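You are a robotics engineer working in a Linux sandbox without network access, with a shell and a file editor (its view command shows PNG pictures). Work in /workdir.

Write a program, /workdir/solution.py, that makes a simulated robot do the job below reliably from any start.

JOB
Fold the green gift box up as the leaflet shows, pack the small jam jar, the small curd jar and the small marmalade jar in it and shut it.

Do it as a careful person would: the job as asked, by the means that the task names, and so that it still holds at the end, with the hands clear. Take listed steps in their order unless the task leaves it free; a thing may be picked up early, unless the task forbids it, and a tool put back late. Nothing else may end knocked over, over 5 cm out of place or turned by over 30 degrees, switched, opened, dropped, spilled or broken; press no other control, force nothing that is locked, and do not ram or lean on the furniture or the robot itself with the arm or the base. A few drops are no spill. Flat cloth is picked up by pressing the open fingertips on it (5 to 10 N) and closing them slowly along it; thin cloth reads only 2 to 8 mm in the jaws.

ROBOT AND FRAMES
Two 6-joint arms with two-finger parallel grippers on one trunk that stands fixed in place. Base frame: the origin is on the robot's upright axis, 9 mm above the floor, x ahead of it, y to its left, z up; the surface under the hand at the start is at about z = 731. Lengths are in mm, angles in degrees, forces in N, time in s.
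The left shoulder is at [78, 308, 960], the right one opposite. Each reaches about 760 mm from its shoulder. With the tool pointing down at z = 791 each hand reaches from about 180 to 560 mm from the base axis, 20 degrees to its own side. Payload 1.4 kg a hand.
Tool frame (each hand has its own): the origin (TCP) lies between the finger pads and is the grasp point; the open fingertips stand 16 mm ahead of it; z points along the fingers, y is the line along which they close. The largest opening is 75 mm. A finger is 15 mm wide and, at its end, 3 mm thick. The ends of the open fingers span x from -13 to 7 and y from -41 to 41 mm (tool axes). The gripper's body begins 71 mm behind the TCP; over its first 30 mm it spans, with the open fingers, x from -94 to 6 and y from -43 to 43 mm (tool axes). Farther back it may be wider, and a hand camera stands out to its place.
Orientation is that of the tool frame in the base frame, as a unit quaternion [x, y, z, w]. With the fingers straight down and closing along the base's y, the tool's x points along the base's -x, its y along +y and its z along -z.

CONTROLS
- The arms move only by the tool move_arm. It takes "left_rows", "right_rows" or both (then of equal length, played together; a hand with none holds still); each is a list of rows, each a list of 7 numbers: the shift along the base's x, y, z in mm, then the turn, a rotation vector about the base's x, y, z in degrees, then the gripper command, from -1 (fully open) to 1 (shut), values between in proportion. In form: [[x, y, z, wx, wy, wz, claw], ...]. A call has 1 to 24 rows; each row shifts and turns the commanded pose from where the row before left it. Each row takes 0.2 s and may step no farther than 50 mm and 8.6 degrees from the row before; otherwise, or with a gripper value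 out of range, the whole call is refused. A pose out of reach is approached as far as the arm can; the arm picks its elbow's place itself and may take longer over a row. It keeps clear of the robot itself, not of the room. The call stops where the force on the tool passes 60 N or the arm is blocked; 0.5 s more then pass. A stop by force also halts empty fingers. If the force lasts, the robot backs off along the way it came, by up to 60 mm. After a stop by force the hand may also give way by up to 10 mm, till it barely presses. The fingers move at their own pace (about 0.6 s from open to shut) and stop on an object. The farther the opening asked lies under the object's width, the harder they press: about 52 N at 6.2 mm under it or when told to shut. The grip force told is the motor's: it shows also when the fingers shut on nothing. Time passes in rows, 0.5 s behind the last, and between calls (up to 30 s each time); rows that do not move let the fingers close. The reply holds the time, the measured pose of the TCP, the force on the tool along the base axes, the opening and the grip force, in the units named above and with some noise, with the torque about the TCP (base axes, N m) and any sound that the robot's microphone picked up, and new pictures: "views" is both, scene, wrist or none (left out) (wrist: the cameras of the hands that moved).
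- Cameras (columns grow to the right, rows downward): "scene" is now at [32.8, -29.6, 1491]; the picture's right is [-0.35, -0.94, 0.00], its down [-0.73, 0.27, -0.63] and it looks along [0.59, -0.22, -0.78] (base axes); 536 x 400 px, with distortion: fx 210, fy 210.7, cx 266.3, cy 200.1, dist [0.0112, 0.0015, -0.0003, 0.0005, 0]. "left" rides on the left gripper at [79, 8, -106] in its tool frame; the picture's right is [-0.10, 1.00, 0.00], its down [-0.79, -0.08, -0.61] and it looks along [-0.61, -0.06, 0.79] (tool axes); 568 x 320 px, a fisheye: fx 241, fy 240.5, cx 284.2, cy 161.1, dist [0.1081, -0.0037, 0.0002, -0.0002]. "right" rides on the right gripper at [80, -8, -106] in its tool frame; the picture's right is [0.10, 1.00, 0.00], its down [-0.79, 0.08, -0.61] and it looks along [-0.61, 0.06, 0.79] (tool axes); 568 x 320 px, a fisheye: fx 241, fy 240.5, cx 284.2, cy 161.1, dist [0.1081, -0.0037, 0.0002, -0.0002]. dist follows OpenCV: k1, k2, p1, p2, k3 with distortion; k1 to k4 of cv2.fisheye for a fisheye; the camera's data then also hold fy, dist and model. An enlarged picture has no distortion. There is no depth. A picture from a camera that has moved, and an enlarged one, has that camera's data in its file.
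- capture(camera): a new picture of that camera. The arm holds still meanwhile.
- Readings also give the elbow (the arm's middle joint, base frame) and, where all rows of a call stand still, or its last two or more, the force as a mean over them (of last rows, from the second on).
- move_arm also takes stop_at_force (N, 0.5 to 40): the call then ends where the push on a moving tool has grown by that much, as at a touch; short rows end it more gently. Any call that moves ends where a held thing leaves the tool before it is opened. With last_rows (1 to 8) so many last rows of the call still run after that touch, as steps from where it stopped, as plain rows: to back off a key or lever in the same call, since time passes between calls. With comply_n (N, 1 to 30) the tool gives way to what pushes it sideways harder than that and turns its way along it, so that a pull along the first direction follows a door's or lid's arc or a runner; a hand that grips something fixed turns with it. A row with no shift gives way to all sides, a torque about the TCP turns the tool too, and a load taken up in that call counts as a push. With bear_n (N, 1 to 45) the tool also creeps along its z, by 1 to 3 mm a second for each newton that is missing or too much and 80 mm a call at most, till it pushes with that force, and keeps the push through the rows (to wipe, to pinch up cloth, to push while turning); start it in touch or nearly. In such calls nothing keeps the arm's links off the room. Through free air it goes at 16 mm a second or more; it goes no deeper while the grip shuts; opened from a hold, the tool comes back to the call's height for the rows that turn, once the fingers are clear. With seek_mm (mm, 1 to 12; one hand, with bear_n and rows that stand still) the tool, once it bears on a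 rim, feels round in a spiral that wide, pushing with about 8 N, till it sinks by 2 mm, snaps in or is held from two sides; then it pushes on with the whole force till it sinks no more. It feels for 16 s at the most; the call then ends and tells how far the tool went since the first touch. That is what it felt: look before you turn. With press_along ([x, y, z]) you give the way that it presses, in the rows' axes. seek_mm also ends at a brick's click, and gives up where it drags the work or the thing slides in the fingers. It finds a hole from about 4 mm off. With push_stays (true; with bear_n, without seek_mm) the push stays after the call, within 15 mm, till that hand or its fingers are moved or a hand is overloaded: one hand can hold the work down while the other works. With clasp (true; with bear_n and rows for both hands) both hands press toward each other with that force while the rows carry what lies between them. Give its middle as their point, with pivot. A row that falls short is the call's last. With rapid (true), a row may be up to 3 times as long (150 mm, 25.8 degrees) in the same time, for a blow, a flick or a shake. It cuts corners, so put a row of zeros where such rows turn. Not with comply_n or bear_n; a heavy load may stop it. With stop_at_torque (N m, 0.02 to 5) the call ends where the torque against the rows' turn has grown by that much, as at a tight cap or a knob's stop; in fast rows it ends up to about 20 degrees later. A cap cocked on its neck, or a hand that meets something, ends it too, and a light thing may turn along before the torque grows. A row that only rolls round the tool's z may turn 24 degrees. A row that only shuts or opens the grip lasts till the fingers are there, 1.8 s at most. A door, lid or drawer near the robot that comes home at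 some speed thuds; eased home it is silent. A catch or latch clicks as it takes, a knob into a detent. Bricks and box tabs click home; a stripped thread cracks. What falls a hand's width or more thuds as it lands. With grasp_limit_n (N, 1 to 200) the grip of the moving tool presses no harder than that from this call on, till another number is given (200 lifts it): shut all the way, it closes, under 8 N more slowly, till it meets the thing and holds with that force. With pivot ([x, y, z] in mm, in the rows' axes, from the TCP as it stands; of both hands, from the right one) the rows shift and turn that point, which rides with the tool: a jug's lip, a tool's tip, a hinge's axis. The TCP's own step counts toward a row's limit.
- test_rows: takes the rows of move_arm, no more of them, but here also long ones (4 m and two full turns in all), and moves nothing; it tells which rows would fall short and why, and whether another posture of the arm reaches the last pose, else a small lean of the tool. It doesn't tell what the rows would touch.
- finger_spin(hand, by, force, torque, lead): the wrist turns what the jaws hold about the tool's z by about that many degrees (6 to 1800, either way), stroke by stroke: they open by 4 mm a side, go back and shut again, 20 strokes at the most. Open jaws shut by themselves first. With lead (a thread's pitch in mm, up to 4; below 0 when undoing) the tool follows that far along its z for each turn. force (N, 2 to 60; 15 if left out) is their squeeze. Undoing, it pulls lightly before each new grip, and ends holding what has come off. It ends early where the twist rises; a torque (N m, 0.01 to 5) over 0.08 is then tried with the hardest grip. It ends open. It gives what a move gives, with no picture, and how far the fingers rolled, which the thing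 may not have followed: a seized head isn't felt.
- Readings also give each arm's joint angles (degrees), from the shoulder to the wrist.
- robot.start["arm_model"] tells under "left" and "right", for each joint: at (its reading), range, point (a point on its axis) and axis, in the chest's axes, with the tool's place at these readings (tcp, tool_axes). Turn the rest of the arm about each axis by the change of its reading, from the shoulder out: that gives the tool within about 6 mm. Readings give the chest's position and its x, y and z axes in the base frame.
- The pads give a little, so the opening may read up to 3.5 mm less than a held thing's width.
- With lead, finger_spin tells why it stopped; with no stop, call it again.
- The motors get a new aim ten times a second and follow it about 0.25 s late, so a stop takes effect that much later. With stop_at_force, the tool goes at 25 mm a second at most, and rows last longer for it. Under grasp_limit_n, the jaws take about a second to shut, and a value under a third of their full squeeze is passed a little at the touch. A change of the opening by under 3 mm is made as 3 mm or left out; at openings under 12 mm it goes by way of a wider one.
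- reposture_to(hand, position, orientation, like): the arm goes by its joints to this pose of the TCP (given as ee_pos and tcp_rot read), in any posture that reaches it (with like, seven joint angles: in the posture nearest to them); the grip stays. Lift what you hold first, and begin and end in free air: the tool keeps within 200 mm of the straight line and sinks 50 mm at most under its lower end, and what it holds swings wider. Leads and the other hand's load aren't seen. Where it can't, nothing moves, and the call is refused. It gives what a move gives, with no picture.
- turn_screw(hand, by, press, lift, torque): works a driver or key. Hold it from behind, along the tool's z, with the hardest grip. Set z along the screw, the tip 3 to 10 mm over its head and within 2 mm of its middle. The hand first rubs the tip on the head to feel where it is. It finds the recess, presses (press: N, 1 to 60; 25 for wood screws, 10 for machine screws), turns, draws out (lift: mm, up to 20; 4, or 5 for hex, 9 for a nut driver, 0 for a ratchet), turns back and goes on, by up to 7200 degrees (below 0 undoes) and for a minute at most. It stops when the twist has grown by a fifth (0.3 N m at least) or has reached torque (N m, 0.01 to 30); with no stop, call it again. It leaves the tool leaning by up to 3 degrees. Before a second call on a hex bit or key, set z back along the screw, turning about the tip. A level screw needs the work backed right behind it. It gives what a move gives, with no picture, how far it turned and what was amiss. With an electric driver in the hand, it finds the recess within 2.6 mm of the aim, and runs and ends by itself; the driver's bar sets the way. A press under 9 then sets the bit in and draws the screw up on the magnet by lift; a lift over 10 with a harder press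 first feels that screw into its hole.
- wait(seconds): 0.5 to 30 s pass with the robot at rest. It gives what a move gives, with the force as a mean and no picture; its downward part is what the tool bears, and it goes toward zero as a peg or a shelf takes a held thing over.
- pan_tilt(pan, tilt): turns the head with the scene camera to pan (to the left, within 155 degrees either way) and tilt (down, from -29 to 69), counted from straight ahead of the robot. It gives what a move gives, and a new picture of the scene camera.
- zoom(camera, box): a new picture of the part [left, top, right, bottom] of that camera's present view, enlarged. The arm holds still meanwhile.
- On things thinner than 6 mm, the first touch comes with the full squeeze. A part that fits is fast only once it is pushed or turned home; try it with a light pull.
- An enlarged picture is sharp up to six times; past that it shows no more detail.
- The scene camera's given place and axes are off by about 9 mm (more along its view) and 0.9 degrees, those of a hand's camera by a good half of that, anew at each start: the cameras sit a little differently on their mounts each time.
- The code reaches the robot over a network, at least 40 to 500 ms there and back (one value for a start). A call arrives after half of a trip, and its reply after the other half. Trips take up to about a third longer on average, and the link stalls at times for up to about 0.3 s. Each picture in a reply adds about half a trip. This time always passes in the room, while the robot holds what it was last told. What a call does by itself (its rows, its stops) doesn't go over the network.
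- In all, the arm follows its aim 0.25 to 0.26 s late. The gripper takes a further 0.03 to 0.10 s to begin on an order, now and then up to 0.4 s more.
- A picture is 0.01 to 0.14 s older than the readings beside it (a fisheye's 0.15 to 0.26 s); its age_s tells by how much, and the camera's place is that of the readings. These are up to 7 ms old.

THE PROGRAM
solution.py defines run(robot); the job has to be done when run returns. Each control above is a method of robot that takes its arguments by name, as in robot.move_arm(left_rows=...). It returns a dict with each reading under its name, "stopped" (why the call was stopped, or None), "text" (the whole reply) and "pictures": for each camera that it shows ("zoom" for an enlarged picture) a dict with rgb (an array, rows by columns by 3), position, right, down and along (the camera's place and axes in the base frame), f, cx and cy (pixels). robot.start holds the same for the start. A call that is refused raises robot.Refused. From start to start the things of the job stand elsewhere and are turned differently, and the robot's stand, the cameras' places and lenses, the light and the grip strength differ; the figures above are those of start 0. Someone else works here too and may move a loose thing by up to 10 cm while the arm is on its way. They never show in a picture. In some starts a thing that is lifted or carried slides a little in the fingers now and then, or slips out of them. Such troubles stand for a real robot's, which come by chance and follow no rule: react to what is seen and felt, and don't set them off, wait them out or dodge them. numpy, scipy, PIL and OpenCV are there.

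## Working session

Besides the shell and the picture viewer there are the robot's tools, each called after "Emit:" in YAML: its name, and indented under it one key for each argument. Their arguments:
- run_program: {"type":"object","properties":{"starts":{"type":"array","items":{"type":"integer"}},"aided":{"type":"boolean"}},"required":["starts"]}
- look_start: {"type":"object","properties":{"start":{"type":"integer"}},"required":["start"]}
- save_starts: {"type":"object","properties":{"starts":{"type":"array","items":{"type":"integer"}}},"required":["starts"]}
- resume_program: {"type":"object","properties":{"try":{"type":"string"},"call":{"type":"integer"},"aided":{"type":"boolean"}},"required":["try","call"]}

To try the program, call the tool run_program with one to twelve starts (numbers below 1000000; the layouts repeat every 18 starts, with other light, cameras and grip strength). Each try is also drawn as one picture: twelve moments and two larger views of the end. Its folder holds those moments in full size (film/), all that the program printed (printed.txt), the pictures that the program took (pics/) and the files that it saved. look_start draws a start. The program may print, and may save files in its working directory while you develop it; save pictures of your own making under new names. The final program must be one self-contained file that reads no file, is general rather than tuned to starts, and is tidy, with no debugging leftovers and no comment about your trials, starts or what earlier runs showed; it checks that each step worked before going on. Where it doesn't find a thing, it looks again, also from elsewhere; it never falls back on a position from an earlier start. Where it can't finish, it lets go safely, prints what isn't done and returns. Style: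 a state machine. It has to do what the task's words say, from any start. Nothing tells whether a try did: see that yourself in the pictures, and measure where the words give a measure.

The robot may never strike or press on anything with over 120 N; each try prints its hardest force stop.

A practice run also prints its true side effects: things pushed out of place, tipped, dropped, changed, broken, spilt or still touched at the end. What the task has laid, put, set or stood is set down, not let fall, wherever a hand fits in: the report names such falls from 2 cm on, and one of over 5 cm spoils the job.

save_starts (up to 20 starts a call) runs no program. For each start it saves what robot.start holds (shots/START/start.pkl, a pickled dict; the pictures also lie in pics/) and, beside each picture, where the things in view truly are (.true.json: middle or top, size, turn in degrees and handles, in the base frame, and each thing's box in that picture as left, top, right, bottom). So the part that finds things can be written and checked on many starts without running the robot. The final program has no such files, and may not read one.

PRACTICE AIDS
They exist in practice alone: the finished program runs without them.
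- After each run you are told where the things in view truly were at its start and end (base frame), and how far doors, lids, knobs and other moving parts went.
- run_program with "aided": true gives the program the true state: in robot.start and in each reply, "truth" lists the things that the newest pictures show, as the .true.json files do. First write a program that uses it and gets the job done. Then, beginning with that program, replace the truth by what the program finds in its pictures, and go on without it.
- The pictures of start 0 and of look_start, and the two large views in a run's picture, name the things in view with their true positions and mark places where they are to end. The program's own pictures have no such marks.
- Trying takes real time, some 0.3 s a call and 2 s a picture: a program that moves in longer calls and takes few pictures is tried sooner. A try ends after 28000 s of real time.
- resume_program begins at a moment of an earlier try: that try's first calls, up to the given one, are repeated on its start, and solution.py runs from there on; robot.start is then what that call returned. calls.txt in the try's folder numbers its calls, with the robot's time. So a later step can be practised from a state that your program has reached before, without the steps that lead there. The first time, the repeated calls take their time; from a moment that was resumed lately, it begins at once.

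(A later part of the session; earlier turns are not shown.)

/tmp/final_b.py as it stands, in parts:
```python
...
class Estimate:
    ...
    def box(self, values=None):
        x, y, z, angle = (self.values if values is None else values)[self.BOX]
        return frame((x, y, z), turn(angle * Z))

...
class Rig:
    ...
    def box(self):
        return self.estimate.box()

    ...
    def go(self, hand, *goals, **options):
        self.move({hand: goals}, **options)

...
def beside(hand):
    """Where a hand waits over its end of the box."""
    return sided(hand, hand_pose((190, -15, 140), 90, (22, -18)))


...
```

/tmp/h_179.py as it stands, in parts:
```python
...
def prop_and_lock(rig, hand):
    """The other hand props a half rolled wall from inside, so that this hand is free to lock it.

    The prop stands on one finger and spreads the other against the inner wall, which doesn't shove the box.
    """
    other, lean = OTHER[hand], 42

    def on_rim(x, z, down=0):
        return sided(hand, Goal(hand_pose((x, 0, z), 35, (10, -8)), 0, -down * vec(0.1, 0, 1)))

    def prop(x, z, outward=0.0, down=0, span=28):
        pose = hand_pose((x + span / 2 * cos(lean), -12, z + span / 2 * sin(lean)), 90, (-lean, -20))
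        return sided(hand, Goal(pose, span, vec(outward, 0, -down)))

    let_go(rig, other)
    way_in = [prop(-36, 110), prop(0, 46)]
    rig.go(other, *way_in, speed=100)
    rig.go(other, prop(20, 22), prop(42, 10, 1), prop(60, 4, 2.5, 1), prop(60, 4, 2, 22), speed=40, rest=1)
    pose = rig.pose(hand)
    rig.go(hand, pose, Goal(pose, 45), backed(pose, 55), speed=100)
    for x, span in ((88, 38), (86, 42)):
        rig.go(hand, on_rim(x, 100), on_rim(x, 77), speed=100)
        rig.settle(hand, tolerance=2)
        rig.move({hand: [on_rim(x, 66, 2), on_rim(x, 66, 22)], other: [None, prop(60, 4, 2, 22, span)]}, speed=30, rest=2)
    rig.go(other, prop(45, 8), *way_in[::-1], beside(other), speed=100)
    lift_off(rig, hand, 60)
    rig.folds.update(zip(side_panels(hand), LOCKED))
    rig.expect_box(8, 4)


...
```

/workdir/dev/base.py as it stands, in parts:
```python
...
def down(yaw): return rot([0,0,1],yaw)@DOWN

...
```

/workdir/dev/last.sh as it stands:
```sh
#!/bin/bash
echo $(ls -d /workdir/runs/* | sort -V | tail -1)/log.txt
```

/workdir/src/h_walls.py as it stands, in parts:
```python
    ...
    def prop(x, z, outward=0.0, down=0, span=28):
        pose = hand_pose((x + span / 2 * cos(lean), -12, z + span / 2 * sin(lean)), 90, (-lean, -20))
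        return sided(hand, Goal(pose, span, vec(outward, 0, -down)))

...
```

```bash
cd /workdir && cp /tmp/final_b.py solution.py && cat dev/mk.sh && ls dev src && sed -n 300,470p src/h_walls.py && cat src/k_main.py
```

```text
#!/bin/bash
# mk.sh "args of develop"  |  mk.sh final
cd /workdir
if [ "$1" = final ]; then cat src/[a-k]_*.py > solution.py; else cat src/[a-k]_*.py dev/h.py $2 > solution.py; echo "def run(robot): develop(robot,$1)" >> solution.py; [ -n "$3" ] && cat $3 >> solution.py; fi; python3 -m py_compile solution.py
dev:
base.py
body.pkl
c.sh
cal.pkl
cal1.py
cal2.py
chk.py
d_see_old.py
dry.py
e1.py
e10.py
e11.py
e12.py
e13.py
e14.py
e15.py
e16.py
e17.py
e18.py
e19.py
e2.py
e20.py
e21.py
e22.py
e23.py
e24.py
e25.py
e26.py
e27.py
e28.py
e29.py
e3.py
e30.py
e31.py
e32.py
e33.py
e34.py
e35.py
e36.py
e37.py
e38.py
e39.py
e4.py
e40.py
e41.py
e42.py
e43.py
e44.py
e45.py
e46.py
e47.py
e48.py
e49.py
e5.py
e50.py
e51.py
e52.py
e53.py
e54.py
e55.py
e56.py
e57.py
e6.py
e7.py
e8.py
e9.py
ed.py
fing.py
fing2.py
geo0.py
gr.py
h.py
hj.py
jb.py
jc.py
jp.py
jr.py
kid.py
last.sh
lay.py
layouts.pkl
lg.sh
ll.py
ll.sh
lv.py
mk.sh
montage.py
off.py
ops.py
ops_old.py
ortho.npy
ortho.py
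outl.py
peek.py
probe_an.py
probe_an2.py
probe_an3.py
pv.py
rl.sh
rng.py
ro.sh
sag.py
sag2.py
sil.py
sm.sh
split.py
split2.py
t1.py
t2.py
t_find.py
tb.py
tk.sh
top.py
top2.py
top3.py
tr.sh
x1.py
x2.py
x3.py
xj.py

src:
a_geom.py
b_cam.py
c_arm.py
d_see.py
d_table.py
e_rig.py
f_hands.py
g_plan.py
h_walls.py
i_jars.py
j_lid.py
k_main.py


def raise_side(rig, hand):
    """The other hand lifts the box by its front wall, so that a finger gets under the side wall.

    The front wall is left leaning, which keeps its ear off the rising side.
    """
    other = OTHER[hand]

    def low(x):
        return sided(hand, hand_pose((x, -25, 9), 90, (48, -15)))

    def under(angles, reach, force, dip, lean):
        T = panel_frames(dict(zip(side_panels("right"), angles)))["right inner"]
        pose = hand_pose(carry(T, (INNER_X + reach, -6, -3.5)), 90, lean)
        return sided(hand, Goal(pose, 0, -force * vec(cos(dip), 0, sin(dip))))

    rig.travel({hand: Goal(up(low(END_X + 25), 90), 0)})
    rig.go(hand, up(low(END_X + 25), 15))
    pinch_front(rig, other, 45, 22)
    grip = front_grip(other, 80, 45, 22)
    rig.go(other, holding_front(grip, 2, 0.04), up(front_grip(other, 72, 45, 22), 30))
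    rig.folds["front"] = 80
    rig.go(hand, low(END_X + 25), low(END_X - 16), speed=100)
    rig.go(other, holding_front(grip, 2, 0.04), holding_front(grip, 14, 0.04), speed=80)
    require_card(rig, other)
    rig.go(hand, *[under(*step) for step in (
        ((15, 5, 5), 45, 0.4, -65, (48, -15)), ((40, 8, 8), 42, 0.7, -35, (50, -15)),
        ((62, 8, 6), 40, 1, -10, (52, -20)), ((84, 10, 8), 40, 1.3, 10, (52, -25)))], speed=100)
    rig.go(hand, *[under((angle, 4, 3), 40, 0, 0, (52, -20)) for angle in (62, 45, 28)])
    before = dict(rig.folds)
    rig.folds.update(zip(side_panels(hand), (40, 3, 2)))
    rig.expect_box(5, 2)
    rig.look(hand, *side_panels(hand), otherwise=[before])
    rig.go(hand, up(low(END_X + 25), 50), up(low(END_X + 15), 125), beside(hand))
    require_fold(rig, f"{hand} outer", 25, 80)


def pull_back_upright(rig, hand):
    """Pulls the sagging back wall upright by its ear, which is turned in past the front ear."""
    name, upright = f"{hand} back ear", np.interp(rig.box[0, 3], (410, 470), (60, 42))

    def grip(wall, ear=90):
        T = panel_frames({"back": wall, "right back ear": ear})["right back ear"]
        return sided(hand, hand_pose(carry(T, (EAR_X + 29, HALF_Y + 28, BOARD / 2)), 90, (0, upright - wall)))

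    def held(wall, down):
        pose = grip(wall, 108)
        return Goal(pose, None, -down * Z, X * (np.cross(HALF_Y * Y - pose[:3, 3], -down * Z)[0] / 1000 + 0.03))

    rig.go(hand, Goal(shifted(grip(rig.folds["back"], rig.folds[name]), 0, -20, 65), 32))
    rig.look(hand, "back", "front", name)
    pose = grip(rig.folds["back"], rig.folds[name])
    rig.go(hand, shifted(pose, 0, -15, 40), pose, speed=100)
    rig.settle(hand, tolerance=2)
    rig.go(hand, Goal(pose, 0), rest=2)
    require_card(rig, hand)
    rig.go(hand, *map(held, np.linspace(rig.folds["back"], 94, 4), (1, 4, 10, 16)), speed=80, rest=2)
    rig.go(hand, Goal(grip(86), push=-2 * Z), speed=80)
    rig.folds["back"] = 85
    let_go(rig, hand)
    rig.expect_box(5, 2)
    rig.look(hand, "back", "front", name)
    require_fold(rig, "back", 79, 95)


def prop_and_lock(rig, hand):
    """The other hand props a half rolled wall from inside, so that this hand is free to press on its rim.

    The prop stands on one finger and spreads the other against the inner wall, which doesn't shove the box.
    As it eases off, the tab passes over the slot and drops in.
    """
    other, lean = OTHER[hand], 42

    def on_rim(z, down=0):
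        return sided(hand, Goal(hand_pose((87, 0, z), 35, (10, -8)), 0, -down * vec(0.1, 0, 1)))

    def prop(x, z, outward=0.0, down=0, span=28):
        pose = hand_pose((x + span / 2 * cos(lean), -12, z + span / 2 * sin(lean)), 90, (-lean, -20))
        return sided(hand, Goal(pose, span, vec(outward, 0, -down)))

    let_go(rig, other)
    way_in = [prop(-36, 110), prop(0, 46)]
    rig.go(other, *way_in, speed=100)
    rig.go(other, prop(20, 22), prop(42, 10, 1), prop(60, 4, 2.5, 1), prop(60, 4, 2, 22), speed=40, rest=1)
    pose = rig.pose(hand)
    rig.go(hand, pose, Goal(pose, 45), backed(pose, 55), on_rim(100), on_rim(77), speed=100)
    rig.settle(hand, tolerance=2)
    for span in (34, 38, 42):
        rig.move({hand: [on_rim(72), on_rim(66, 22)], other: [prop(60, 4, 2, 22, span + more) for more in (0, 4)]},
                 speed=30, rest=2)
    rig.go(other, prop(56, 4, 0, 8, 36), prop(45, 8), speed=25)
    rig.go(other, *way_in[::-1], beside(other), speed=100)
    lift_off(rig, hand, 60)
    rig.folds.update(zip(side_panels(hand), LOCKED))
    rig.expect_box(8, 4)


def roll_side(rig, hand):
    """Rolls a raised side wall in between the open fingers, and slides its tab into the slot.

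    Both fingers get under the wall before the other hand takes the front wall, whose ear may press it down.
    The fingers draw the tab down by friction; a wall that has sprung open is too smooth for that, and is propped.
    """
    other, sprung = OTHER[hand], rig.folds[f"{hand} inner"] > 40

    def astride(x, z, lean, span, push=(0, 0), opening=None):
        """The outer fingertip is at (x, z). A level push aims at the holding hand, lest the box turn."""
        middle = vec(x - span / 2 * cos(lean), np.interp(lean, (30, 60), (3, -7)), z + span / 2 * sin(lean))
        pose = about(middle, lean * Y) @ hand_pose(middle, 90, (0, -22))
        return sided(hand, Goal(pose, opening or span, vec(push[0], 0.2 * min(0, push[0]), push[1])))

    def work(steps, **options):
        goals = [astride(*step) for step in steps]
        rig.move({hand: goals, other: [hold._replace(push=hold.push - 0.6 * goal.push[0] * X) for goal in goals]},
                 **options)

    rig.travel({hand: astride(255, 110, 55, 45)})
    rig.go(hand, astride(245, 22, 62, 40), astride(200, 18, 62, 40))
    hold_front(rig, other)
    hold = rig.goal[other]
    rig.look(hand, *side_panels(hand), "back", "front", doubt=4, otherwise=[{f"{hand} outer": 14}])
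    require_fold(rig, f"{hand} outer", 22, 80)
    work([(175, 25, 62, 45), (148, 42, 64, 62, (-1, 0)), (122, 50, 65, 70, (-1.5, -0.3)),
          (96, 47, 60, 65, (-2.8, -2.3)), (95, 40, 46, 51, (-2, -4.5))], speed=60, rest=1)
    if sprung:
        work([(95, 42, 32, 28, (-1.5, -4))], speed=60, rest=1)
        prop_and_lock(rig, hand)
        return
    rig.folds.update(zip(side_panels(hand), (90, 65, 13)))
    rig.expect_box(6, 4)
    with contextlib.suppress(Trouble):
        rig.look(hand, *side_panels(hand))
    work([(95, 48, 30, 31, (-1.2, -7.5)), (95, 45, 14, 28, (-1, -7)), (95, 28, 4, 29, (-1, -5)),
          (95, 13, -3, 30, (-1, -3.5))], speed=60, rest=2)
    require(rig.lag(hand)[2] > -18, f"the {hand} inner wall doesn't go down")
    work([(95, 13, -3, 22, (-1, -1)), (95, 14, -2, 10, (0, 0), 8)], rest=2)
    work([(95, 12, -3, 10, (6, -10), 8)], speed=60, rest=2)
    work([(103, 6, -5, 18, (7.5, -7))], speed=20, rest=2)
    work([(103, 8, -2, 20), (105, 10, 0, 30), (105, 90, 0, 30)], speed=100)
    rig.folds.update(zip(side_panels(hand), (90, 80, 100)))
    rig.expect_box(5, 2)
    require_rolled(rig, hand)
    let_go(rig, other)
    rig.go(other, beside(other))


def lock_side(rig, hand):
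    """Presses on a rolled wall, so that its tab clicks home."""
    rim = sided(hand, hand_pose((85, 0, 66), 15, (0, -10)))
    rig.go(hand, Goal(up(rim, 30), 0), up(rim, 8))
    require_rolled(rig, hand)
    rig.settle(hand)
    rig.go(hand, Goal(rim, push=-2 * Z), Goal(rim, push=-15 * Z), speed=30, rest=1)
    lift_off(rig, hand, 60)
    rig.folds.update(zip(side_panels(hand), LOCKED))
    rig.folds.update({f"{hand} front ear": 90, f"{hand} back ear": 90}, front=89, back=89)
    require_rolled(rig, hand)


def raise_sides(job):
    rig = job.rig
    for hand in ("right", "left"):
        other = OTHER[hand]
        if rig.folds[f"{hand} outer"] < 25:
            raise_side(rig, hand)
            if hand == "left":
                rig.go(other, holding_front(front_grip(other, 92, 45, 22), 14, 0.07), speed=60, rest=1)
                rig.folds["front"] = 85
            let_go(rig, other)



# ---------------------------------------------------------------- the state machine

def survey(job):
    """Finds the blank and the table, and chooses where to fold."""
    rig = job.rig
    rig.overview = rig.picture("scene", "pan_tilt", pan=job.choice((0, 25, -25)), tilt=58)
    rig.expect_box(0, 0, frame(450 * X))
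    search_box(rig, "scene", [rig.folds])
    picture, (x, y) = rig.picture("scene"), rig.box[:2, 3]
    rig.travel({hand: aside(rig, hand, np.clip(x - 130, 290, 380), np.clip(170 + side * y, 0, 420), -25)
                for hand, side in zip(HANDS, (1, -1))})
    for hand in HANDS:
        rig.look(hand)
    job.table = Table(picture, rig.head_camera(picture), rig.box)
    require(np.ptp(job.table.ends) > 700 and job.table.margin(rig.box[:3, 3]) > 0, "the table's edges aren't clear")
    job.plan = make_plan(job.table, rig.box)


def step_back(job):
    search_box(job.rig, "scene", job.shapes)
    require_fold(job.rig, "lid", 76, 105)


def recover(job):
    """Finds the box again after a mishap, with the hands' cameras where the head's fails."""
    if job.plan:
        search_box(job.rig, job.choice(("scene", "scene", *HANDS)), job.shapes + [job.rig.folds])
        if wings_inside(job.rig):
            look_at_lid(job.rig)
    job.failures[State.RECOVER] = 0


class State(Enum):
    SURVEY = "find the blank"
    CLEAR = "stand the jars aside"
    PLACE = "slide the blank within reach"
    EDGES = "lift the blank's edges off the table"
    FRONT = "raise the front wall"
    BACK = "raise the back wall"
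    TURN = "turn the box to the front"
    EARS = "fold the ears in"
    SIDES = "raise the side walls"
    LEFT_ROLL = "roll the left side wall in"
    RIGHT_ROLL = "roll the right side wall in"
    PACK = "pack the jars"
    WINGS = "fold the lid's wings"
    FLAP = "fold the tuck flap"
    LID = "lower the lid with its wings inside"
    SQUARE = "set the box square again"
    TUCK = "tuck the flap in"
    SHUT = "press the lid home"
    CHECK = "see that the lid stays shut"
    RECOVER = "find the box again"


class Step(NamedTuple):
    """A state's work, the earlier states to go over when it fails, and the folds that it changes, in their order."""
    work: Callable
    rests_on: tuple = ()
    stages: list = []


def ears(wall, angle):
    return {f"{hand} {wall} ear": angle for hand in HANDS}


def roll_stages(hand):
    return [{"back": 84}, *(dict(zip(side_panels(hand), angles)) for angles in (SPRUNG_OPEN, LOCKED))]


STEPS = {
    State.SURVEY: Step(survey),
    State.CLEAR: Step(clear_jars),
    State.PLACE: Step(place_blank, (State.CLEAR,)),
    State.EDGES: Step(lift_edges, (State.CLEAR, State.PLACE), [{"front": 18}, {"flap": 18}]),
    State.FRONT: Step(raise_front, (State.EDGES,), [{"front": 45}, {"front": 86, **ears("front", -35)}]),
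    State.BACK: Step(raise_back, (State.EDGES,), [{"back": 38}, {"back": 82, "lid": -32, **ears("back", -35)}]),
    State.TURN: Step(turn_box),
    State.EARS: Step(fold_ears, (State.TURN,), [{"right front ear": 85}, {"right back ear": 85},
                                                {"left front ear": 85, "front": 66}, {"left back ear": 85, "back": 60}]),
    State.SIDES: Step(raise_sides, (State.TURN,), [{"front": 80}, {"right outer": 37}, {"left outer": 37}]),
    State.LEFT_ROLL: Step(roll_left_side, (State.TURN, State.SIDES), roll_stages("left")),
    State.RIGHT_ROLL: Step(roll_right_side, (State.TURN, State.SIDES), roll_stages("right")),
    State.PACK: Step(pack_jars, (State.TURN,)),
    State.WINGS: Step(fold_wings, (State.TURN,), [{"left wing": 55}, {"right wing": 55}]),
    State.FLAP: Step(fold_flap, (State.TURN,), [{"flap": 65}, {"lid": -10}]),
    State.LID: Step(lower_lid, (State.TURN,), [{"left wing": 88}, {"right wing": 88}, {"lid": 18}, LID_PLACES[0]]),
    State.SQUARE: Step(turn_box),
    State.TUCK: Step(tuck_flap, (State.LID, State.SQUARE), LID_PLACES),
    State.SHUT: Step(press_lid, (State.LID, State.TUCK), LID_PLACES),
    State.CHECK: Step(step_back, (State.LID, State.TUCK, State.SHUT), LID_PLACES),
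    State.RECOVER: Step(recover),
}
TRIES = 6


class Job:
    """Runs the states in their order. When one fails, the hands let go, the box is found again and it starts over."""

    def __init__(self, rig):
        self.rig = rig
        self.table = self.plan = self.state = None
        self.shapes = []
        self.filled = set()
        self.done = {State.RECOVER}
        self.failures = Counter()

    def choice(self, ways):
        """Another of the ways for each new try at a state."""
        return ways[self.failures[self.state] % len(ways)]

    def to_do(self):
        return [state for state in State if state not in self.done]

    def release(self):
        """Takes the load off both hands, opens them and draws them clear."""
        rig = self.rig
        for hand in HANDS:
            barbed = rig.folds[f"{hand} wing"] > 120
            pose, opening = rig.pose(hand), min(FULL_OPENING, rig.width(hand) + (50 if barbed else 14))
            clear = backed(pose, 110 if barbed else 50)
            for goal in (pose, Goal(pose, opening), clear, up(clear, 70)):
                with contextlib.suppress(Trouble):
                    rig.go(hand, goal, speed=100, grasp_limit_n=200)

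    def step(self, state):
        """Does the state's work and returns the next state, or None at the end."""
        self.state, step = state, STEPS[state]
        if state is not State.RECOVER:
            self.shapes = list(itertools.accumulate(step.stages, operator.or_, initial=dict(self.rig.folds)))
        try:
            step.work(self)
        except (Trouble, ValueError, cv2.error) as trouble:
            print(f"Trying to {state.value}: {trouble}.")
            self.release()
            self.failures[state] += 1
            if self.failures[state] == TRIES:
                return None
            self.done -= set(step.rests_on)
            return State.RECOVER
        self.done.add(state)
        return next(iter(self.to_do()), None)


def run(robot):
    job, state = Job(Rig(robot)), State.SURVEY
    while state:
        state = job.step(state)
    left = "; ".join(state.value for state in job.to_do())
    print(f"Not done: {left}." if left else "The box is folded, packed and shut.")
```

```bash
cd /workdir && cat dev/rl.sh; cat dev/sm.sh; ls runs | tail -25; cat dev/harness.py 2>/dev/null | head -150
```

```text
#!/bin/bash
sed -n '/look roll_side/,$p' $(dev/last.sh) | sed -E 's/\[ +/[/g; s/ +/ /g; s/ (rw|lw|lid|flap|lfe|rfe|lbe|rbe)=[-0-9/]+//g; s/ R\[[45][0-9] -.*$//; s/ L\[-[45][0-9] -[56][^R]*//' | grep -vE 'm (lift_off|release|let_go|search_box)' | cut -c1-150
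#!/bin/bash
# sm.sh RUN [v]
for d in /workdir/runs/$1*; do echo "== $(basename $d)"; if [ -n "$2" ]; then grep -E '^(STATE|!!|END|  !)|LOST' $d/log.txt; else grep -E '^(!!|END|  !)|LOST' $d/log.txt | grep -v 'heard: click'; fi | sed -E 's/ +/ /g; s/Trying to //' | cut -c1-170; done
168_start77
169_start59
170_start59
171_start59
172_start135
172_start136
172_start137
172_start138
172_start139
172_start140
172_start141
172_start142
172_start143
172_start144
172_start145
172_start146
173_start59
174_start59
175_start59
176_start59
177_start59
178_start59
179_start59
180_start59
181_start59
```

```bash
cd /workdir && cat dev/h.py; dev/sm.sh 170 v | tail -30; dev/sm.sh 179 v
```

```text
import pickle, copy, os, sys, builtins, traceback, time
np.set_printoptions(precision=1,suppress=True,linewidth=200)
LOG=open('log.txt','w')
def log(*a): builtins.print(*a,file=LOG,flush=True)
def print(*a):
    log('!!',*a);builtins.print(*a)
    if sys.exc_info()[0] not in (None,Trouble): log('!! EXC',traceback.format_exc()[-900:])
def tname(n): return n.replace('green gift box','').strip().replace('wall top','top').replace(' wall','').replace('lid wing','wing').replace('tuck ','')
SHORT=lambda n:''.join(w[0] for w in n.split()) if ' ' in n else n
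TRACE={}
class Dev(Rig):
    def __init__(s,robot):
        s.n=0;s.T={};s.fresh={};Rig.__init__(s,robot);s.take(robot.start)
    def take(s,r):
        if r.get('truth'): s.fresh={tname(t['name']):t for t in r['truth']};s.T.update(s.fresh)
    def call(s,control,**a):
        s.n+=1;r=Rig.call(s,control,**a);s.take(r)
        odd=[l for l in r['text'].split('\n') if not l.startswith(('time_s','left_','right_','chest','head','left joints','right joints')) and control=='move_arm' and 'so far' not in l]
        odd+=[l for l in r['text'].split('\n') if any(w in l for w in ('click','sound','heard','thud')) and l not in odd]
        if odd or r.get('stopped'): log('  !',s.n,' | '.join(odd)[:420] or r.get('stopped'))
        return r
    def tr(s,cam='left'):
        s.call('capture',camera=cam);log('      >',s.n,s.state())
    def force(s,h):
        q=joints_for(h,s.reading(h));return np.linalg.lstsq(tip_levers(h,q)[0]@s.box[:3,:3]/STIFFNESS[:,None],joints_for(h,s.aim[h])-q,rcond=None)[0]
    def who(s):
        f=sys._getframe(2)
        while f.f_code.co_name in('go','_go','move','travel','settle','work'): f=f.f_back
        return f.f_code.co_name
    def move(s,paths,**a):
        try: Rig.move(s,paths,**a)
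        finally: log(f'   {s.n} m {s.who()}',*[f"{h[0].upper()}{s.pose(h)[:3,3].round().astype(int)} lag{s.lag(h).round().astype(int)} F{s.force(h).round().astype(int)} w{s.width(h):.1f}" for h in paths if s.goal[h]])
        if s.who() in TRACE: s.tr(TRACE[s.who()])
    def state(s):
        b=s.T.get('')
        return '' if not b else f"box {b['centre'][0]:.0f} {b['centre'][1]:.0f} {b['yaw']:.0f}"+(f" t{b['tilt']} " if b.get('tilt') else ' ')+' '.join(f"{SHORT(k)}={t['now']:.0f}" for k,t in s.fresh.items() if abs(t.get('now',0))>1.5)
    def look(s,camera,*free,**a):
        k=len(LOOKS);who=s.who()
        try: f=Rig.look(s,camera,*free,**a)
        except Trouble: log(f'  {s.n} LOST {who} #{k}',[L['out'][2:4] for L in LOOKS[k:]],s.state());raise
        b=s.T.get('');e=f"err{s.box[:2,3]-b['centre'][:2]} {wrap(heading(s.box)-b['yaw']):.1f}" if b else f'{s.box[:2,3].round()} {heading(s.box):.0f}'
        log(f'  {s.n} look {who} {camera[0]} #{k} {f.fitting}/{f.sought} {e}',*[f"{SHORT(k)}={s.folds[k]:.0f}"+(f"/{s.fresh[k]['now']:.0f}" if k in s.fresh else '') for k in s.folds if k in free or k in s.fresh and abs(s.fresh[k].get('now',0)-s.folds[k])>7])
        return f
LOOKS=[];_fit_box=fit_box
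def fit_box(picture,camera,folds,free,prior):
    out=_fit_box(picture,camera,folds,free,prior)
    if not hasattr(picture,'small'): picture.small={**picture.__dict__,'rgb':np.clip(picture.rgb,0,255).astype(np.uint8)}
    LOOKS.append(dict(pic=picture.small,camera=camera,folds=dict(folds),free=list(free),prior=prior,out=tuple(out)));return out
def pack(job):
    d={k:v for k,v in job.rig.__dict__.items() if k not in('robot','reply')}
    d['estimate']=dict(d['estimate'].__dict__);d['overview']={**d['overview'].__dict__,'rgb':None};d['goal']={h:g and tuple(g) for h,g in d['goal'].items()}
    return copy.deepcopy((d,job.table and job.table.__dict__,job.plan and tuple(job.plan),job.filled))
def obj(C,d): o=C.__new__(C);o.__dict__.update(d);return o
def unpack(robot,S):
    d,t,p,f=S;r=obj(Dev,d);r.estimate=obj(Estimate,d['estimate']);r.overview=obj(Picture,d['overview']);r.goal={h:g and Goal(*g) for h,g in d['goal'].items()}
    r.robot=robot;r.reply=robot.start;job=Job(r);job.table=obj(Table,t);job.plan=Plan(*p);job.filled=set(f);return job
def develop(robot,resume=None,until=None,most=99,at=None):
    if resume:
        name,S=pickle.load(open(f'/workdir/runs/{resume[0]}/states.pkl','rb'))[resume[1]];job,state=unpack(robot,S),State[at or name];job.done|=set(list(State)[:list(State).index(state)])
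    else: job,state=Job(Dev(robot)),State.SURVEY
    states={};r=job.rig;t0=time.process_time();job.states=states
    try:
        while state and sum(job.failures.values())<most:
            states[r.n]=state.name,pack(job);log('STATE',r.n,state.name,r.state(),*[f"{k[6:9]}{[round(x) for x in t['centre']]}{t['tilt'] or ''}" for k,t in r.T.items() if 'jar' in k and state.name in('CLEAR','PLACE','PACK','WINGS')])
            if state.name=='CLEAR': log('  plan',*[f'{p[:2,3]} {heading(p):.0f}' for p in job.plan],'table',round(np.linalg.norm(job.table.frame[:3,3])),round(heading(job.table.frame)),np.round(job.table.ends),np.round(job.table.leaflet or 0))
            if state.name==until: break
            state=job.step(state)
    except Exception: print(traceback.format_exc()[-600:])
    finally:
        pickle.dump(states,open('states.pkl','wb'));pickle.dump(LOOKS,open('looks.pkl','wb'));log('END',r.n,state,r.state(),f'cpu {time.process_time()-t0:.0f}')
    return job
== 170_start59
STATE 368 LEFT_ROLL box 416 -5 -88 rfe=89 lt=3 front=85 rbe=87 ro=36 lo=37 lfe=89 lbe=80
!! roll the left side wall in: the left outer panel stands at 52 degrees.
STATE 404 RECOVER box 408 -6 -86 rfe=89 front=85 li=64 rbe=87 ro=27 lt=39 lid=-36
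STATE 407 TURN box 408 -6 -86 lt=39 li=64 ro=27 rfe=89 lo=51 lfe=89
STATE 407 SIDES box 408 -6 -86 lt=39 li=64 ro=27 rfe=89 lo=51 lfe=89
STATE 407 LEFT_ROLL box 408 -6 -86 lt=39 li=64 ro=27 rfe=89 lo=51 lfe=89
!! roll the left side wall in: the left outer panel stands at 52 degrees.
END 439 State.RECOVER box 415 -13 -80 li=64 lt=39 lfe=89 lbe=80 lid=-36 lo=51 flap=8 front=84 back=79 cpu 65
== 179_start59
STATE 407 LEFT_ROLL box 408 -6 -86 lt=39 li=64 ro=27 rfe=89 lo=51 lfe=89
 ! 418 stopped in row 4 (left hand): the held thing left the tool; the commanded pose is now the measured one
 ! 437 heard: click
STATE 450 RIGHT_ROLL box 402 0 -87 lt=91 li=88 lo=90 lfe=89 lbe=89 lid=-36 front=88
 ! 474 heard: click
STATE 477 PACK box 400 1 -87 rt=92 ri=87 ro=90 rfe=89 rbe=89 lid=-36 lt=91 front=89 back=89 jam[357, 434, 755] cur[539, 411, 755] mar[626, -274, 755]
END 477 State.PACK box 400 1 -87 rt=92 ri=87 ro=90 rfe=89 rbe=89 lid=-36 lt=91 front=89 back=89 cpu 48
```

```bash
cd /workdir && cp src/h_walls.py /tmp/h_181.py && cp /tmp/h_179.py src/h_walls.py && python3 - <<'E'
p='src/h_walls.py';s=open(p).read()
s=s.replace('''so that this hand is free to lock it.

    The prop stands on one finger and spreads the other against the inner wall, which doesn't shove the box.
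''','''so that this hand is free to press on its rim.

    The prop stands on one finger and spreads the other against the inner wall, which doesn't shove the box.
    As it eases off, the tab passes over the slot and drops in.
''')
s=s.replace('''whose ear may press it down.
''','''whose ear may press it down.
    The fingers draw the tab down by friction; a wall that has sprung open is too smooth for that, and is propped.
''')
s=s.replace('''    rig.go(other, prop(45, 8), *way_in[::-1], beside(other), speed=100)
''','''    rig.go(other, prop(56, 4, 0, 8, 36), prop(45, 8), speed=25)
    rig.go(other, *way_in[::-1], beside(other), speed=100)
''')
open(p,'w').write(s)
E
diff /tmp/h_179.py src/h_walls.py; echo "TRACE.update(prop_and_lock='left')" > /tmp/x.py; dev/mk.sh "resume=('170_start59',407),most=8" /tmp/x.py
```

```text
367c367
<     """The other hand props a half rolled wall from inside, so that this hand is free to lock it.
---
>     """The other hand props a half rolled wall from inside, so that this hand is free to press on its rim.
369a370
>     As it eases off, the tab passes over the slot and drops in.
390c391,392
<     rig.go(other, prop(45, 8), *way_in[::-1], beside(other), speed=100)
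---
>     rig.go(other, prop(56, 4, 0, 8, 36), prop(45, 8), speed=25)
>     rig.go(other, *way_in[::-1], beside(other), speed=100)
399a402
>     The fingers draw the tab down by friction; a wall that has sprung open is too smooth for that, and is propped.
```

Emit:
resume_program:
  try: "170_start59"
  call: 407
  aided: true

```text
start 59: the program ran to its end; ended at 1344 s after 314 calls; force stops 0; side effects: none; picture: runs/182_start59/film.png
truly, at the start (base frame, mm): green gift box middle [425.0, 128.0, 737.0], turned 39.0 degrees; small jam jar middle [357.0, 434.0, 755.0], turned 6.0 degrees; green gift box inside top [422.0, 131.0, 738.0], turned 39.0 degrees; small curd jar middle [539.0, 411.0, 755.0], turned 66.0 degrees; small marmalade jar middle [448.0, -106.0, 755.0], turned -112.0 degrees; green gift box left inner wall middle [274.0, 7.0, 737.0], turned to -0.0 degrees (shut 90.0, open 0.0); green gift box left wall top middle [300.0, 28.0, 737.0], turned to -0.0 degrees (shut 90.0, open 0.0); green gift box left outer wall middle [327.0, 50.0, 737.0], turned to -0.0 degrees (shut 90.0, open 0.0); green gift box left front ear middle [388.0, -6.0, 737.0], turned to -0.0 degrees (shut 90.0, open 0.0); green gift box lid middle [321.0, 256.0, 737.0], turned to -0.0 degrees (shut 90.0, open 0.0); green gift box right lid wing middle [403.0, 322.0, 737.0], turned to 0.0 degrees (shut 90.0, open 0.0); green gift box tuck flap middle [273.0, 317.0, 737.0], turned to -0.0 degrees (shut 90.0, open 0.0); green gift box left back ear middle [286.0, 121.0, 737.0], turned to 0.0 degrees (shut 90.0, open 0.0); green gift box back wall middle [372.0, 193.0, 737.0], turned to -0.0 degrees (shut 90.0, open 0.0); green gift box right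 back ear middle [461.0, 262.0, 737.0], turned to 0.0 degrees (shut 90.0, open 0.0); green gift box left lid wing middle [240.0, 190.0, 737.0], turned to 0.0 degrees (shut 90.0, open 0.0)
truly, at the end (base frame, mm): green gift box middle [393.0, 16.0, 737.0], turned -91.0 degrees; small jam jar middle [357.0, 434.0, 755.0], turned 6.0 degrees; green gift box inside top [397.0, 16.0, 738.0], turned -91.0 degrees; small curd jar middle [539.0, 411.0, 755.0], turned 66.0 degrees; small marmalade jar middle [626.0, -274.0, 755.0], turned -137.0 degrees; green gift box left inner wall middle [395.0, 121.0, 804.0], turned to 72.3 degrees (shut 90.0, open 0.0); green gift box left lid wing middle [492.0, 119.0, 833.0], turned to -1.1 degrees (shut 90.0, open 0.0); green gift box left wall top middle [395.0, 149.0, 789.0], turned to 35.4 degrees (shut 90.0, open 0.0); green gift box lid middle [490.0, 14.0, 834.0], turned to -37.3 degrees (shut 90.0, open 0.0); green gift box left front ear middle [362.0, 107.0, 769.0], turned to 89.2 degrees (shut 90.0, open 0.0); green gift box left back ear middle [429.0, 110.0, 770.0], turned to 79.6 degrees (shut 90.0, open 0.0); green gift box tuck flap middle [543.0, 14.0, 890.0], turned to 7.9 degrees (shut 90.0, open 0.0); green gift box left outer wall middle [395.0, 129.0, 761.0], turned to 51.2 degrees (shut 90.0, open 0.0); green gift box front wall middle [338.0, 17.0, 768.0], turned to 84.5 degrees (shut 90.0, open 0.0); green gift box back wall middle [449.0, 15.0, 768.0], turned to 81.0 degrees (shut 90.0, open 0.0); green gift box right inner wall middle [390.0, -166.0, 784.0], turned to 0.3 degrees (shut 90.0, open 0.0)
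truly, parts that move: green gift box left inner wall turns from 90 (shut) to 0 (open) degrees: -0 at the start, -0 to 121.4 on the way, 72.3 at the end; green gift box left wall top turns from 90 (shut) to 0 (open) degrees: -0 at the start, -0 to 83.4 on the way, 35.4 at the end; green gift box left outer wall turns from 90 (shut) to 0 (open) degrees: -0 at the start, -0 to 90.8 on the way, 51.2 at the end; green gift box left front ear turns from 90 (shut) to 0 (open) degrees: -0 at the start, -0 to 95.8 on the way, 89.2 at the end; green gift box lid turns from 90 (shut) to 0 (open) degrees: -0 at the start, -40.3 to -0 on the way, -37.3 at the end; green gift box right lid wing turns from 90 (shut) to 0 (open) degrees: 0 at the start, 0 to 0 on the way, -0 at the end; green gift box tuck flap turns from 90 (shut) to 0 (open) degrees: -0 at the start, -0 to 7.9 on the way, 7.9 at the end; green gift box left back ear turns from 90 (shut) to 0 (open) degrees: 0 at the start, 0 to 124 on the way, 79.6 at the end
Trying to roll the left side wall in: the left outer panel stands at 53 degrees.
Trying to roll the left side wall in: the left outer panel stands at 54 degrees.
Trying to roll the left side wall in: the left outer panel stands at 54 degrees.
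Trying to roll the left side wall in: the left outer panel stands at 53 degrees.
Trying to roll the left side wall in: the left outer panel stands at 52 degrees.
Trying to roll the left side wall in: the left outer panel stands at 52 degrees.
```

```bash
cd /workdir; dev/rl.sh | grep -E 'prop_and_lock|>|click|!!' | head -64; echo ======; sed -n '/look roll_side/,$p' runs/179_start59/log.txt | sed -E 's/\[ +/[/g; s/ +/ /g; s/ (rw|lw|lid|flap|lfe|rfe|lbe|rbe)=[-0-9/]+//g' | grep -E 'prop_and_lock|>|click|!!' | cut -c1-150 | head -30
```

```text
 422 m prop_and_lock R[-11 -10 55] lag[0 -2 0] F[-1 0 0] w27.4
 > 423 box 400 -7 -86 lt=34 li=104 lo=87 front=85 back=79
 425 m prop_and_lock R[-66 -21 3] lag[-4 9 10] F[-3 0 -20] w26.3
 > 426 box 400 0 -87 lt=44 li=121 lo=90 front=84 back=79
 427 m prop_and_lock L[-113 -24 87] lag[-1 -1 0] F[-2 -1 2] w44.8
 > 428 box 400 0 -87 li=121 lo=90 lt=44 front=84 back=79
 429 m prop_and_lock L[-87 1 77] lag[-1 -1 0] F[1 0 -1] w0.0
 > 430 box 400 0 -87 lt=44 li=121 lo=90 front=84 back=79
 431 m prop_and_lock L[-90 -1 63] lag[2 1 3] F[3 0 -23] w0.0 R[-70 -22 7] lag[-4 10 10] F[-2 0 -20] w36.4
 > 432 box 400 0 -87 lt=72 li=101 lo=89 front=84 back=80
 433 m prop_and_lock L[-85 2 78] lag[-1 -2 -1] F[1 0 -2] w0.0
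 > 434 box 400 0 -87 lt=70 li=105 lo=90 front=84 back=80
 435 m prop_and_lock L[-87 -1 61] lag[1 1 5] F[2 0 -21] w0.0 R[-71 -22 8] lag[-4 10 10] F[-2 0 -20] w39.8
 > 436 box 400 0 -87 lt=70 li=108 lo=90 front=84 back=80
 438 m prop_and_lock R[-58 -11 18] lag[3 -1 0] F[3 -2 4] w26.9
 > 439 box 400 0 -87 lt=70 li=107 lo=90 front=84 back=81
 440 m prop_and_lock R[187 -11 141] lag[3 -4 -1] F[1 -2 3] w26.9
 > 441 box 400 0 -87 lt=70 li=107 lo=90 front=84 back=81
!! Trying to roll the left side wall in: the left outer panel stands at 53 degrees.
 471 m prop_and_lock R[-12 -11 54] lag[1 -1 2] F[0 -1 1] w29.7
 > 472 box 392 -1 -87 lt=27 li=89 lo=90 front=87 back=82
 474 m prop_and_lock R[-54 -18 1] lag[-16 6 12] F[-9 1 -24] w28.3
 > 475 box 390 4 -85 lt=40 lo=89 li=114 front=84 back=79
 476 m prop_and_lock L[-114 -26 85] lag[1 -1 0] F[-1 -1 1] w45.1
 > 477 box 390 4 -85 li=114 lt=40 lo=89 front=84 back=79
 478 m prop_and_lock L[-87 0 76] lag[-1 0 1] F[0 0 -1] w0.0
 > 479 box 390 4 -85 lt=40 li=114 lo=89 front=84 back=79
 480 m prop_and_lock L[-88 -1 64] lag[0 1 2] F[3 0 -22] w0.0 R[-58 -18 6] lag[-16 6 11] F[-9 1 -25] w36.4
 > 481 box 390 4 -85 lt=72 li=88 lo=90 front=84 back=79
 482 m prop_and_lock L[-86 -1 76] lag[0 1 1] F[1 0 -1] w0.0
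 > 483 box 390 4 -85 lt=62 li=98 lo=89 front=84 back=79
 484 m prop_and_lock L[-86 -3 63] lag[0 3 3] F[3 0 -22] w0.0 R[-59 -18 7] lag[-16 6 11] F[-9 1 -24] w40.3
 > 485 box 390 4 -85 lt=74 li=90 lo=90 front=84 back=80
 487 m prop_and_lock R[-57 -10 19] lag[1 -2 -1] F[2 -1 3] w28.0
 > 488 box 390 4 -85 lt=80 li=80 lo=91 front=84 back=81
 489 m prop_and_lock R[187 -12 142] lag[3 -3 -2] F[1 -2 2] w28.0
 > 490 box 390 4 -85 lt=83 li=80 lo=91 back=82 front=84
!! Trying to roll the left side wall in: the left outer panel stands at 54 degrees.
 530 m prop_and_lock R[-9 -16 52] lag[-2 4 4] F[-1 1 -1] w27.4
 > 531 box 417 -9 -88 lt=43 li=91 lo=85 front=85 back=82
 533 m prop_and_lock R[-63 -29 2] lag[-7 17 11] F[-5 1 -23] w26.0
 > 534 box 417 -2 -90 lt=61 li=109 lo=90 front=84 back=82
 535 m prop_and_lock L[-107 -26 91] lag[-3 2 0] F[-1 -1 2] w45.1
 > 536 box 417 -2 -90 li=109 lo=89 lt=61 front=84 back=82
 537 m prop_and_lock L[-88 -1 78] lag[0 1 -1] F[1 0 -2] w0.0
 > 538 box 417 -2 -90 lt=61 li=109 lo=89 front=84 back=82
 539 m prop_and_lock L[-91 -3 64] lag[3 3 2] F[3 0 -24] w0.0 R[-64 -29 5] lag[-10 17 12] F[-6 2 -24] w34.7
 > 540 box 417 -2 -90 lt=75 li=97 lo=89 front=84 back=82
 541 m prop_and_lock L[-85 1 74] lag[-1 -1 3] F[0 0 0] w0.0
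 > 542 box 417 -2 -90 lt=72 li=102 lo=89 front=84 back=82
 543 m prop_and_lock L[-87 -2 75] lag[1 2 2] F[0 0 1] w0.0
 > 544 box 417 -2 -90 lt=72 li=102 lo=89 front=84 back=82
 545 m prop_and_lock L[-86 -1 76] lag[0 1 1] F[0 0 1] w0.0
 > 546 box 417 -2 -90 lt=72 li=102 lo=89 front=84 back=82
 547 m prop_and_lock L[-89 -4 64] lag[3 4 2] F[3 0 -23] w0.0 R[-65 -29 6] lag[-11 17 12] F[-6 2 -24] w38.6
 > 548 box 417 -2 -90 lt=71 li=103 lo=90 front=84 back=82
 550 m prop_and_lock R[-55 -15 16] lag[-1 3 1] F[1 0 1] w28.8
 > 551 box 417 -2 -90 lt=70 li=104 lo=90 front=84 back=82
 552 m prop_and_lock R[191 -16 140] lag[-1 1 0] F[1 0 1] w28.8
 > 553 box 417 -2 -90 lt=72 li=102 lo=90 front=84 back=82
!! Trying to roll the left side wall in: the left outer panel stands at 54 degrees.
 583 m prop_and_lock R[-14 -13 56] lag[4 1 0] F[1 -1 1] w27.4
 > 584 box 409 -3 -90 lt=27 li=90 lo=90 front=87 back=82
 586 m prop_and_lock R[-61 -20 2] lag[-10 8 11] F[-6 0 -22] w26.3
======
 422 m prop_and_lock R[-11 -10 55] lag[0 -2 0] F[-1 0 0] w27.4
 > 423 box 402 -7 -86 lt=35 li=104 lo=87 front=85 back=80
 425 m prop_and_lock R[-66 -20 4] lag[-4 8 10] F[-3 0 -20] w26.3
 > 426 box 402 0 -87 lt=47 li=120 lo=90 front=84 back=80
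 427 m prop_and_lock L[-113 -23 89] lag[-1 0 1] F[-2 -1 2] w45.1
 > 428 box 402 0 -87 li=120 lo=90 lt=47 front=84 back=80
 429 m prop_and_lock L[-87 0 77] lag[-1 0 0] F[1 0 -1] w0.0
 > 430 box 402 0 -87 lt=47 li=120 lo=90 front=84 back=80
 431 m prop_and_lock L[-89 -1 65] lag[1 1 1] F[3 0 -23] w0.0 R[-71 -21 7] lag[-3 9 10] F[-2 0 -19] w35.8
 > 432 box 402 0 -87 lt=68 li=108 lo=90 front=84 back=80
 433 m prop_and_lock L[-87 2 77] lag[1 -2 0] F[1 0 -2] w0.0
 > 434 box 402 0 -87 lt=65 li=111 lo=90 front=84 back=81
 435 m prop_and_lock L[-90 -1 64] lag[4 1 2] F[3 0 -23] w0.0 R[-72 -21 8] lag[-3 9 10] F[-2 0 -19] w39.8
 > 436 box 402 0 -87 lt=72 li=108 lo=90 front=84 back=81
 ! 437 heard: click
 437 m prop_and_lock R[186 -10 141] lag[4 -5 -1] F[2 -2 3] w26.9
 > 438 box 402 0 -87 lt=87 li=92 lo=90 front=88 back=83
 ! 474 heard: click
```

```bash
cd /workdir && grep -nE '^[A-Z_, ]+ = ' src/*.py | head -60; sed -n '/^def panel_frames/,/^def /p' src/*.py; sed -n '/^class Goal/,/^class /p' src/*.py | head -40; sed -n '/^def hand_pose/,/^def /p;/^def sided/,/^def /p' src/*.py
```

```text
src/a_geom.py:16:X, Y, Z = np.eye(3)
src/a_geom.py:17:HANDS = ("left", "right")
src/a_geom.py:18:OTHER = {"left": "right", "right": "left"}
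src/a_geom.py:63:    T = np.eye(4)
src/a_geom.py:72:    R = turn(rotation_vector)
src/a_geom.py:120:BOARD = 3.0
src/a_geom.py:121:HALF_X, HALF_Y, WALL = 93.3, 51.5, 63.0
src/a_geom.py:122:EAR_X, TOP_X, INNER_X, END_X = 90.1, 156.3, 163.1, 224.5
src/a_geom.py:123:LID_Y, FLAP_Y, END_Y, WING_X = 114.4, 214.3, 270.3, 82.0
src/a_geom.py:161:PANELS = blank_panels()
src/b_cam.py:5:CARD_GREEN = 0.12  # the box's greenness until it has been measured
src/b_cam.py:47:        K = np.array([[self.focal[0], 0, self.centre[0]], [0, self.focal[1], self.centre[1]], [0, 0, 1]])
src/c_arm.py:7:TIP = frame((0.5, 0, 15.5))
src/c_arm.py:8:FULL_OPENING = 75.0
src/c_arm.py:9:HAND_CORNERS = [(x, side * y, z) for side in (-1, 1) for x, y, z in (
src/c_arm.py:11:SHOULDER = {"left": vec(60, 300, 960), "right": vec(60, -300, 960)}
src/c_arm.py:12:SHOULDER_OUT, UPPER_ARM, FOREARM, FOREARM_BEND, WRIST_LINK = 20.0, 264.0, 252.2, 13.76, 74.0
src/c_arm.py:13:WRIST_TO_TIP = vec(44.0, 0, 166.0) + TIP[:3, 3]
src/c_arm.py:14:LOWEST = vec(-140, -88, 2, -88, -88, -118)
src/c_arm.py:15:HIGHEST = vec(140, 118, 175, 88, 88, 118)
src/c_arm.py:16:STIFFNESS = np.radians(vec(80, 80, 80, 10, 10, 10))  # N m for each degree that a joint gives
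src/c_arm.py:17:FRICTION = vec(0.15, 0.33, 0.3, 0.25, 0.25, 0.2)  # degrees that a joint trails its aim
src/d_see.py:13:PANEL_MAP = draw_panel_map()
src/d_see.py:14:NARROW, WIDE = (14, 8, 4, 2.5), (30, 20, 12, 6, 2.5)  # pixels within which an edge is sought, round by round
src/d_see.py:15:RIMS = {name: along_outline(panel[3], 4.0) for name, panel in PANELS.items()}
src/d_see.py:137:                T = np.array(list(panel_frames(angles).values()))[rows[:, 0].astype(int)]
src/d_table.py:5:TABLE_GUESS = 735.0  # height of the table top until it has been measured
src/d_table.py:6:CELL = 5.0
src/d_table.py:7:GRID = np.stack(np.meshgrid(np.arange(50, 1000, CELL), np.arange(-800, 800, CELL), indexing="ij"), -1)
src/d_table.py:8:IN_FRONT = (abs(GRID - (500, 0)) < (200, 450)).all(-1)
src/d_table.py:9:JAR_RADIUS, JAR_HEIGHT, LABEL_RADIUS = 21.5, 40.0, 14.5
src/e_rig.py:8:    BOX = slice(0, 4)  # x, y, table height, heading
src/e_rig.py:9:    PART = {"left": slice(4, 22), "right": slice(22, 40), "scene": slice(40, 46)}
src/e_rig.py:11:    ARM_SPREAD = [1, 1, 1, 3, 3, 3] + [0.7] * 3 + [1.2] * 3 + [7] * 3 + [0.6] * 3
src/e_rig.py:12:    SLACK = vec(0.8, 0.8, 0.5, 0.15, 0.15, 0.15)  # the part of a camera's error that isn't modelled
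src/e_rig.py:66:MOST_ROWS = 24
src/e_rig.py:67:PICTURE_AGE = 0.4  # seconds after which a hand's camera shows where the hand has come to rest
src/e_rig.py:68:LOAD_LEFT = 0.15  # the share of its push that an arm keeps when its aim is reset to its reading
src/g_plan.py:11:FLAT_CORNERS = np.concatenate(box_outlines({}))
src/g_plan.py:12:BALANCE = vec(0, 55, 0)  # the flat blank's centre of mass
src/g_plan.py:14:SIDEWAYS_SUPPORT = at_height(both_halves([(60, -150), (75, -50), (75, 50), (50, 300)]), 0)
src/g_plan.py:15:FACING_SUPPORT = at_height(both_halves([(93, -65), (93, 50)]), 0)
src/g_plan.py:16:SIDEWAYS_LANE = at_height([(30, -190), (30, 435), (-80, 435), (-110, -190)], 0)
src/g_plan.py:17:SIDEWAYS_ROOM = at_height(both_halves([(80, -190), (235, -50), (235, 50), (110, 420)]), 0)
src/g_plan.py:18:FACING_ROOM = at_height(both_halves([(120, -130), (345, -80), (345, 70), (295, 115), (120, 240)]), 0)
src/g_plan.py:75:FRONT_CORNER, BACK_CORNER = vec((152, -67), (142, -57)), vec((152, 67), (142, 57))
src/g_plan.py:76:WING_CORNER, FLAP_CORNER = vec((130, 123), (106, 118)), vec((93, 219), (82, 211))
src/g_plan.py:77:NOTCH = vec((0, -123), (0, -108))
src/g_plan.py:78:CORNER_PAIRS = [(a * (side, 1), b * (-side, 1)) for side in (1, -1) for pair in (
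src/g_plan.py:98:STYLES = Style(17, 0.42, 0.2, 0), Style(27, 0.5, 0.2, 12), Style(27, 0.5, 1, 30), Style(38, 0.7, 0.2, 35)
src/h_walls.py:5:FRONT_CREASE = vec(0, -HALF_Y, BOARD / 2)
src/h_walls.py:6:PRISING_FORCES = ((10, 2), (10, 2), (14, 7), (8, 2), (14, 2))  # the fingers' squeeze and the whole hand's shove
src/h_walls.py:7:CREASE_SETTING = 2.5  # seconds for which a crease is held, so that it springs back less
src/h_walls.py:243:        T = panel_frames({wall: leaning_wall, f"right {wall} ear": angle})[f"right {wall} ear"]
src/h_walls.py:290:SPRUNG_OPEN, LOCKED = (50, 38, 70), (90, 92, 88)  # folds of the outer wall, the wall top and the inner wall
src/h_walls.py:313:        T = panel_frames(dict(zip(side_panels("right"), angles)))["right inner"]
src/h_walls.py:343:        T = panel_frames({"back": wall, "right back ear": ear})["right back ear"]
src/i_jars.py:5:JAR_COUNT, JAR_GRIP = 3, 25
src/i_jars.py:6:SLOTS = {"left": [(0, -3), (-50, 10), (50, 10)], "right": [(0, -3), (50, 10), (-50, 10)]}
src/i_jars.py:7:PACKING_ROOM = at_height(both_halves([(130, -90), (170, 110), (110, 220)]), 0)
def panel_frames(folds):
    """For each panel, the motion from the flat blank to its folded place."""
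    frames = {}
    for name, (parent, point, axis, _) in PANELS.items():
        fold = about(vec(*point, BOARD / 2), axis * folds.get(name, 0.0))
        frames[name] = fold if parent == "table" else frames[parent] @ fold
    return frames


def along_outline(corners, spacing):
class Goal(NamedTuple):
    """A pose of the fingertips in the box frame, an opening, and what to exert there (N, N m)."""
    pose: np.ndarray
    opening: float = None
    push: np.ndarray = np.zeros(3)
    twist: np.ndarray = np.zeros(3)


def as_goal(goal):
    return goal if isinstance(goal, Goal) else Goal(goal)


class Rig:
def hand_pose(tip, toe, lean=(0, 0)):
    """Fingers down at tip, their slanted edge toward the heading toe (degrees).

    lean: degrees by which the wrist is then tipped toward x and toward y.
    """
    upright = turn(toe * Z) @ np.diag([-1.0, 1.0, -1.0])
    return frame(tip, turn((-lean[1], lean[0], 0)) @ upright)


def pointing(tip, wrist, camera):
def sided(hand, goal):
    if hand == "right":
        return goal
    if isinstance(goal, Goal):
        return Goal(sided(hand, goal.pose), goal.opening, goal.push * (-1, 1, 1), goal.twist * (1, -1, -1))
    return np.diag([-1.0, 1, 1, 1]) @ goal @ np.diag([1.0, -1, 1, 1])


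def outward(hand, tip):
```

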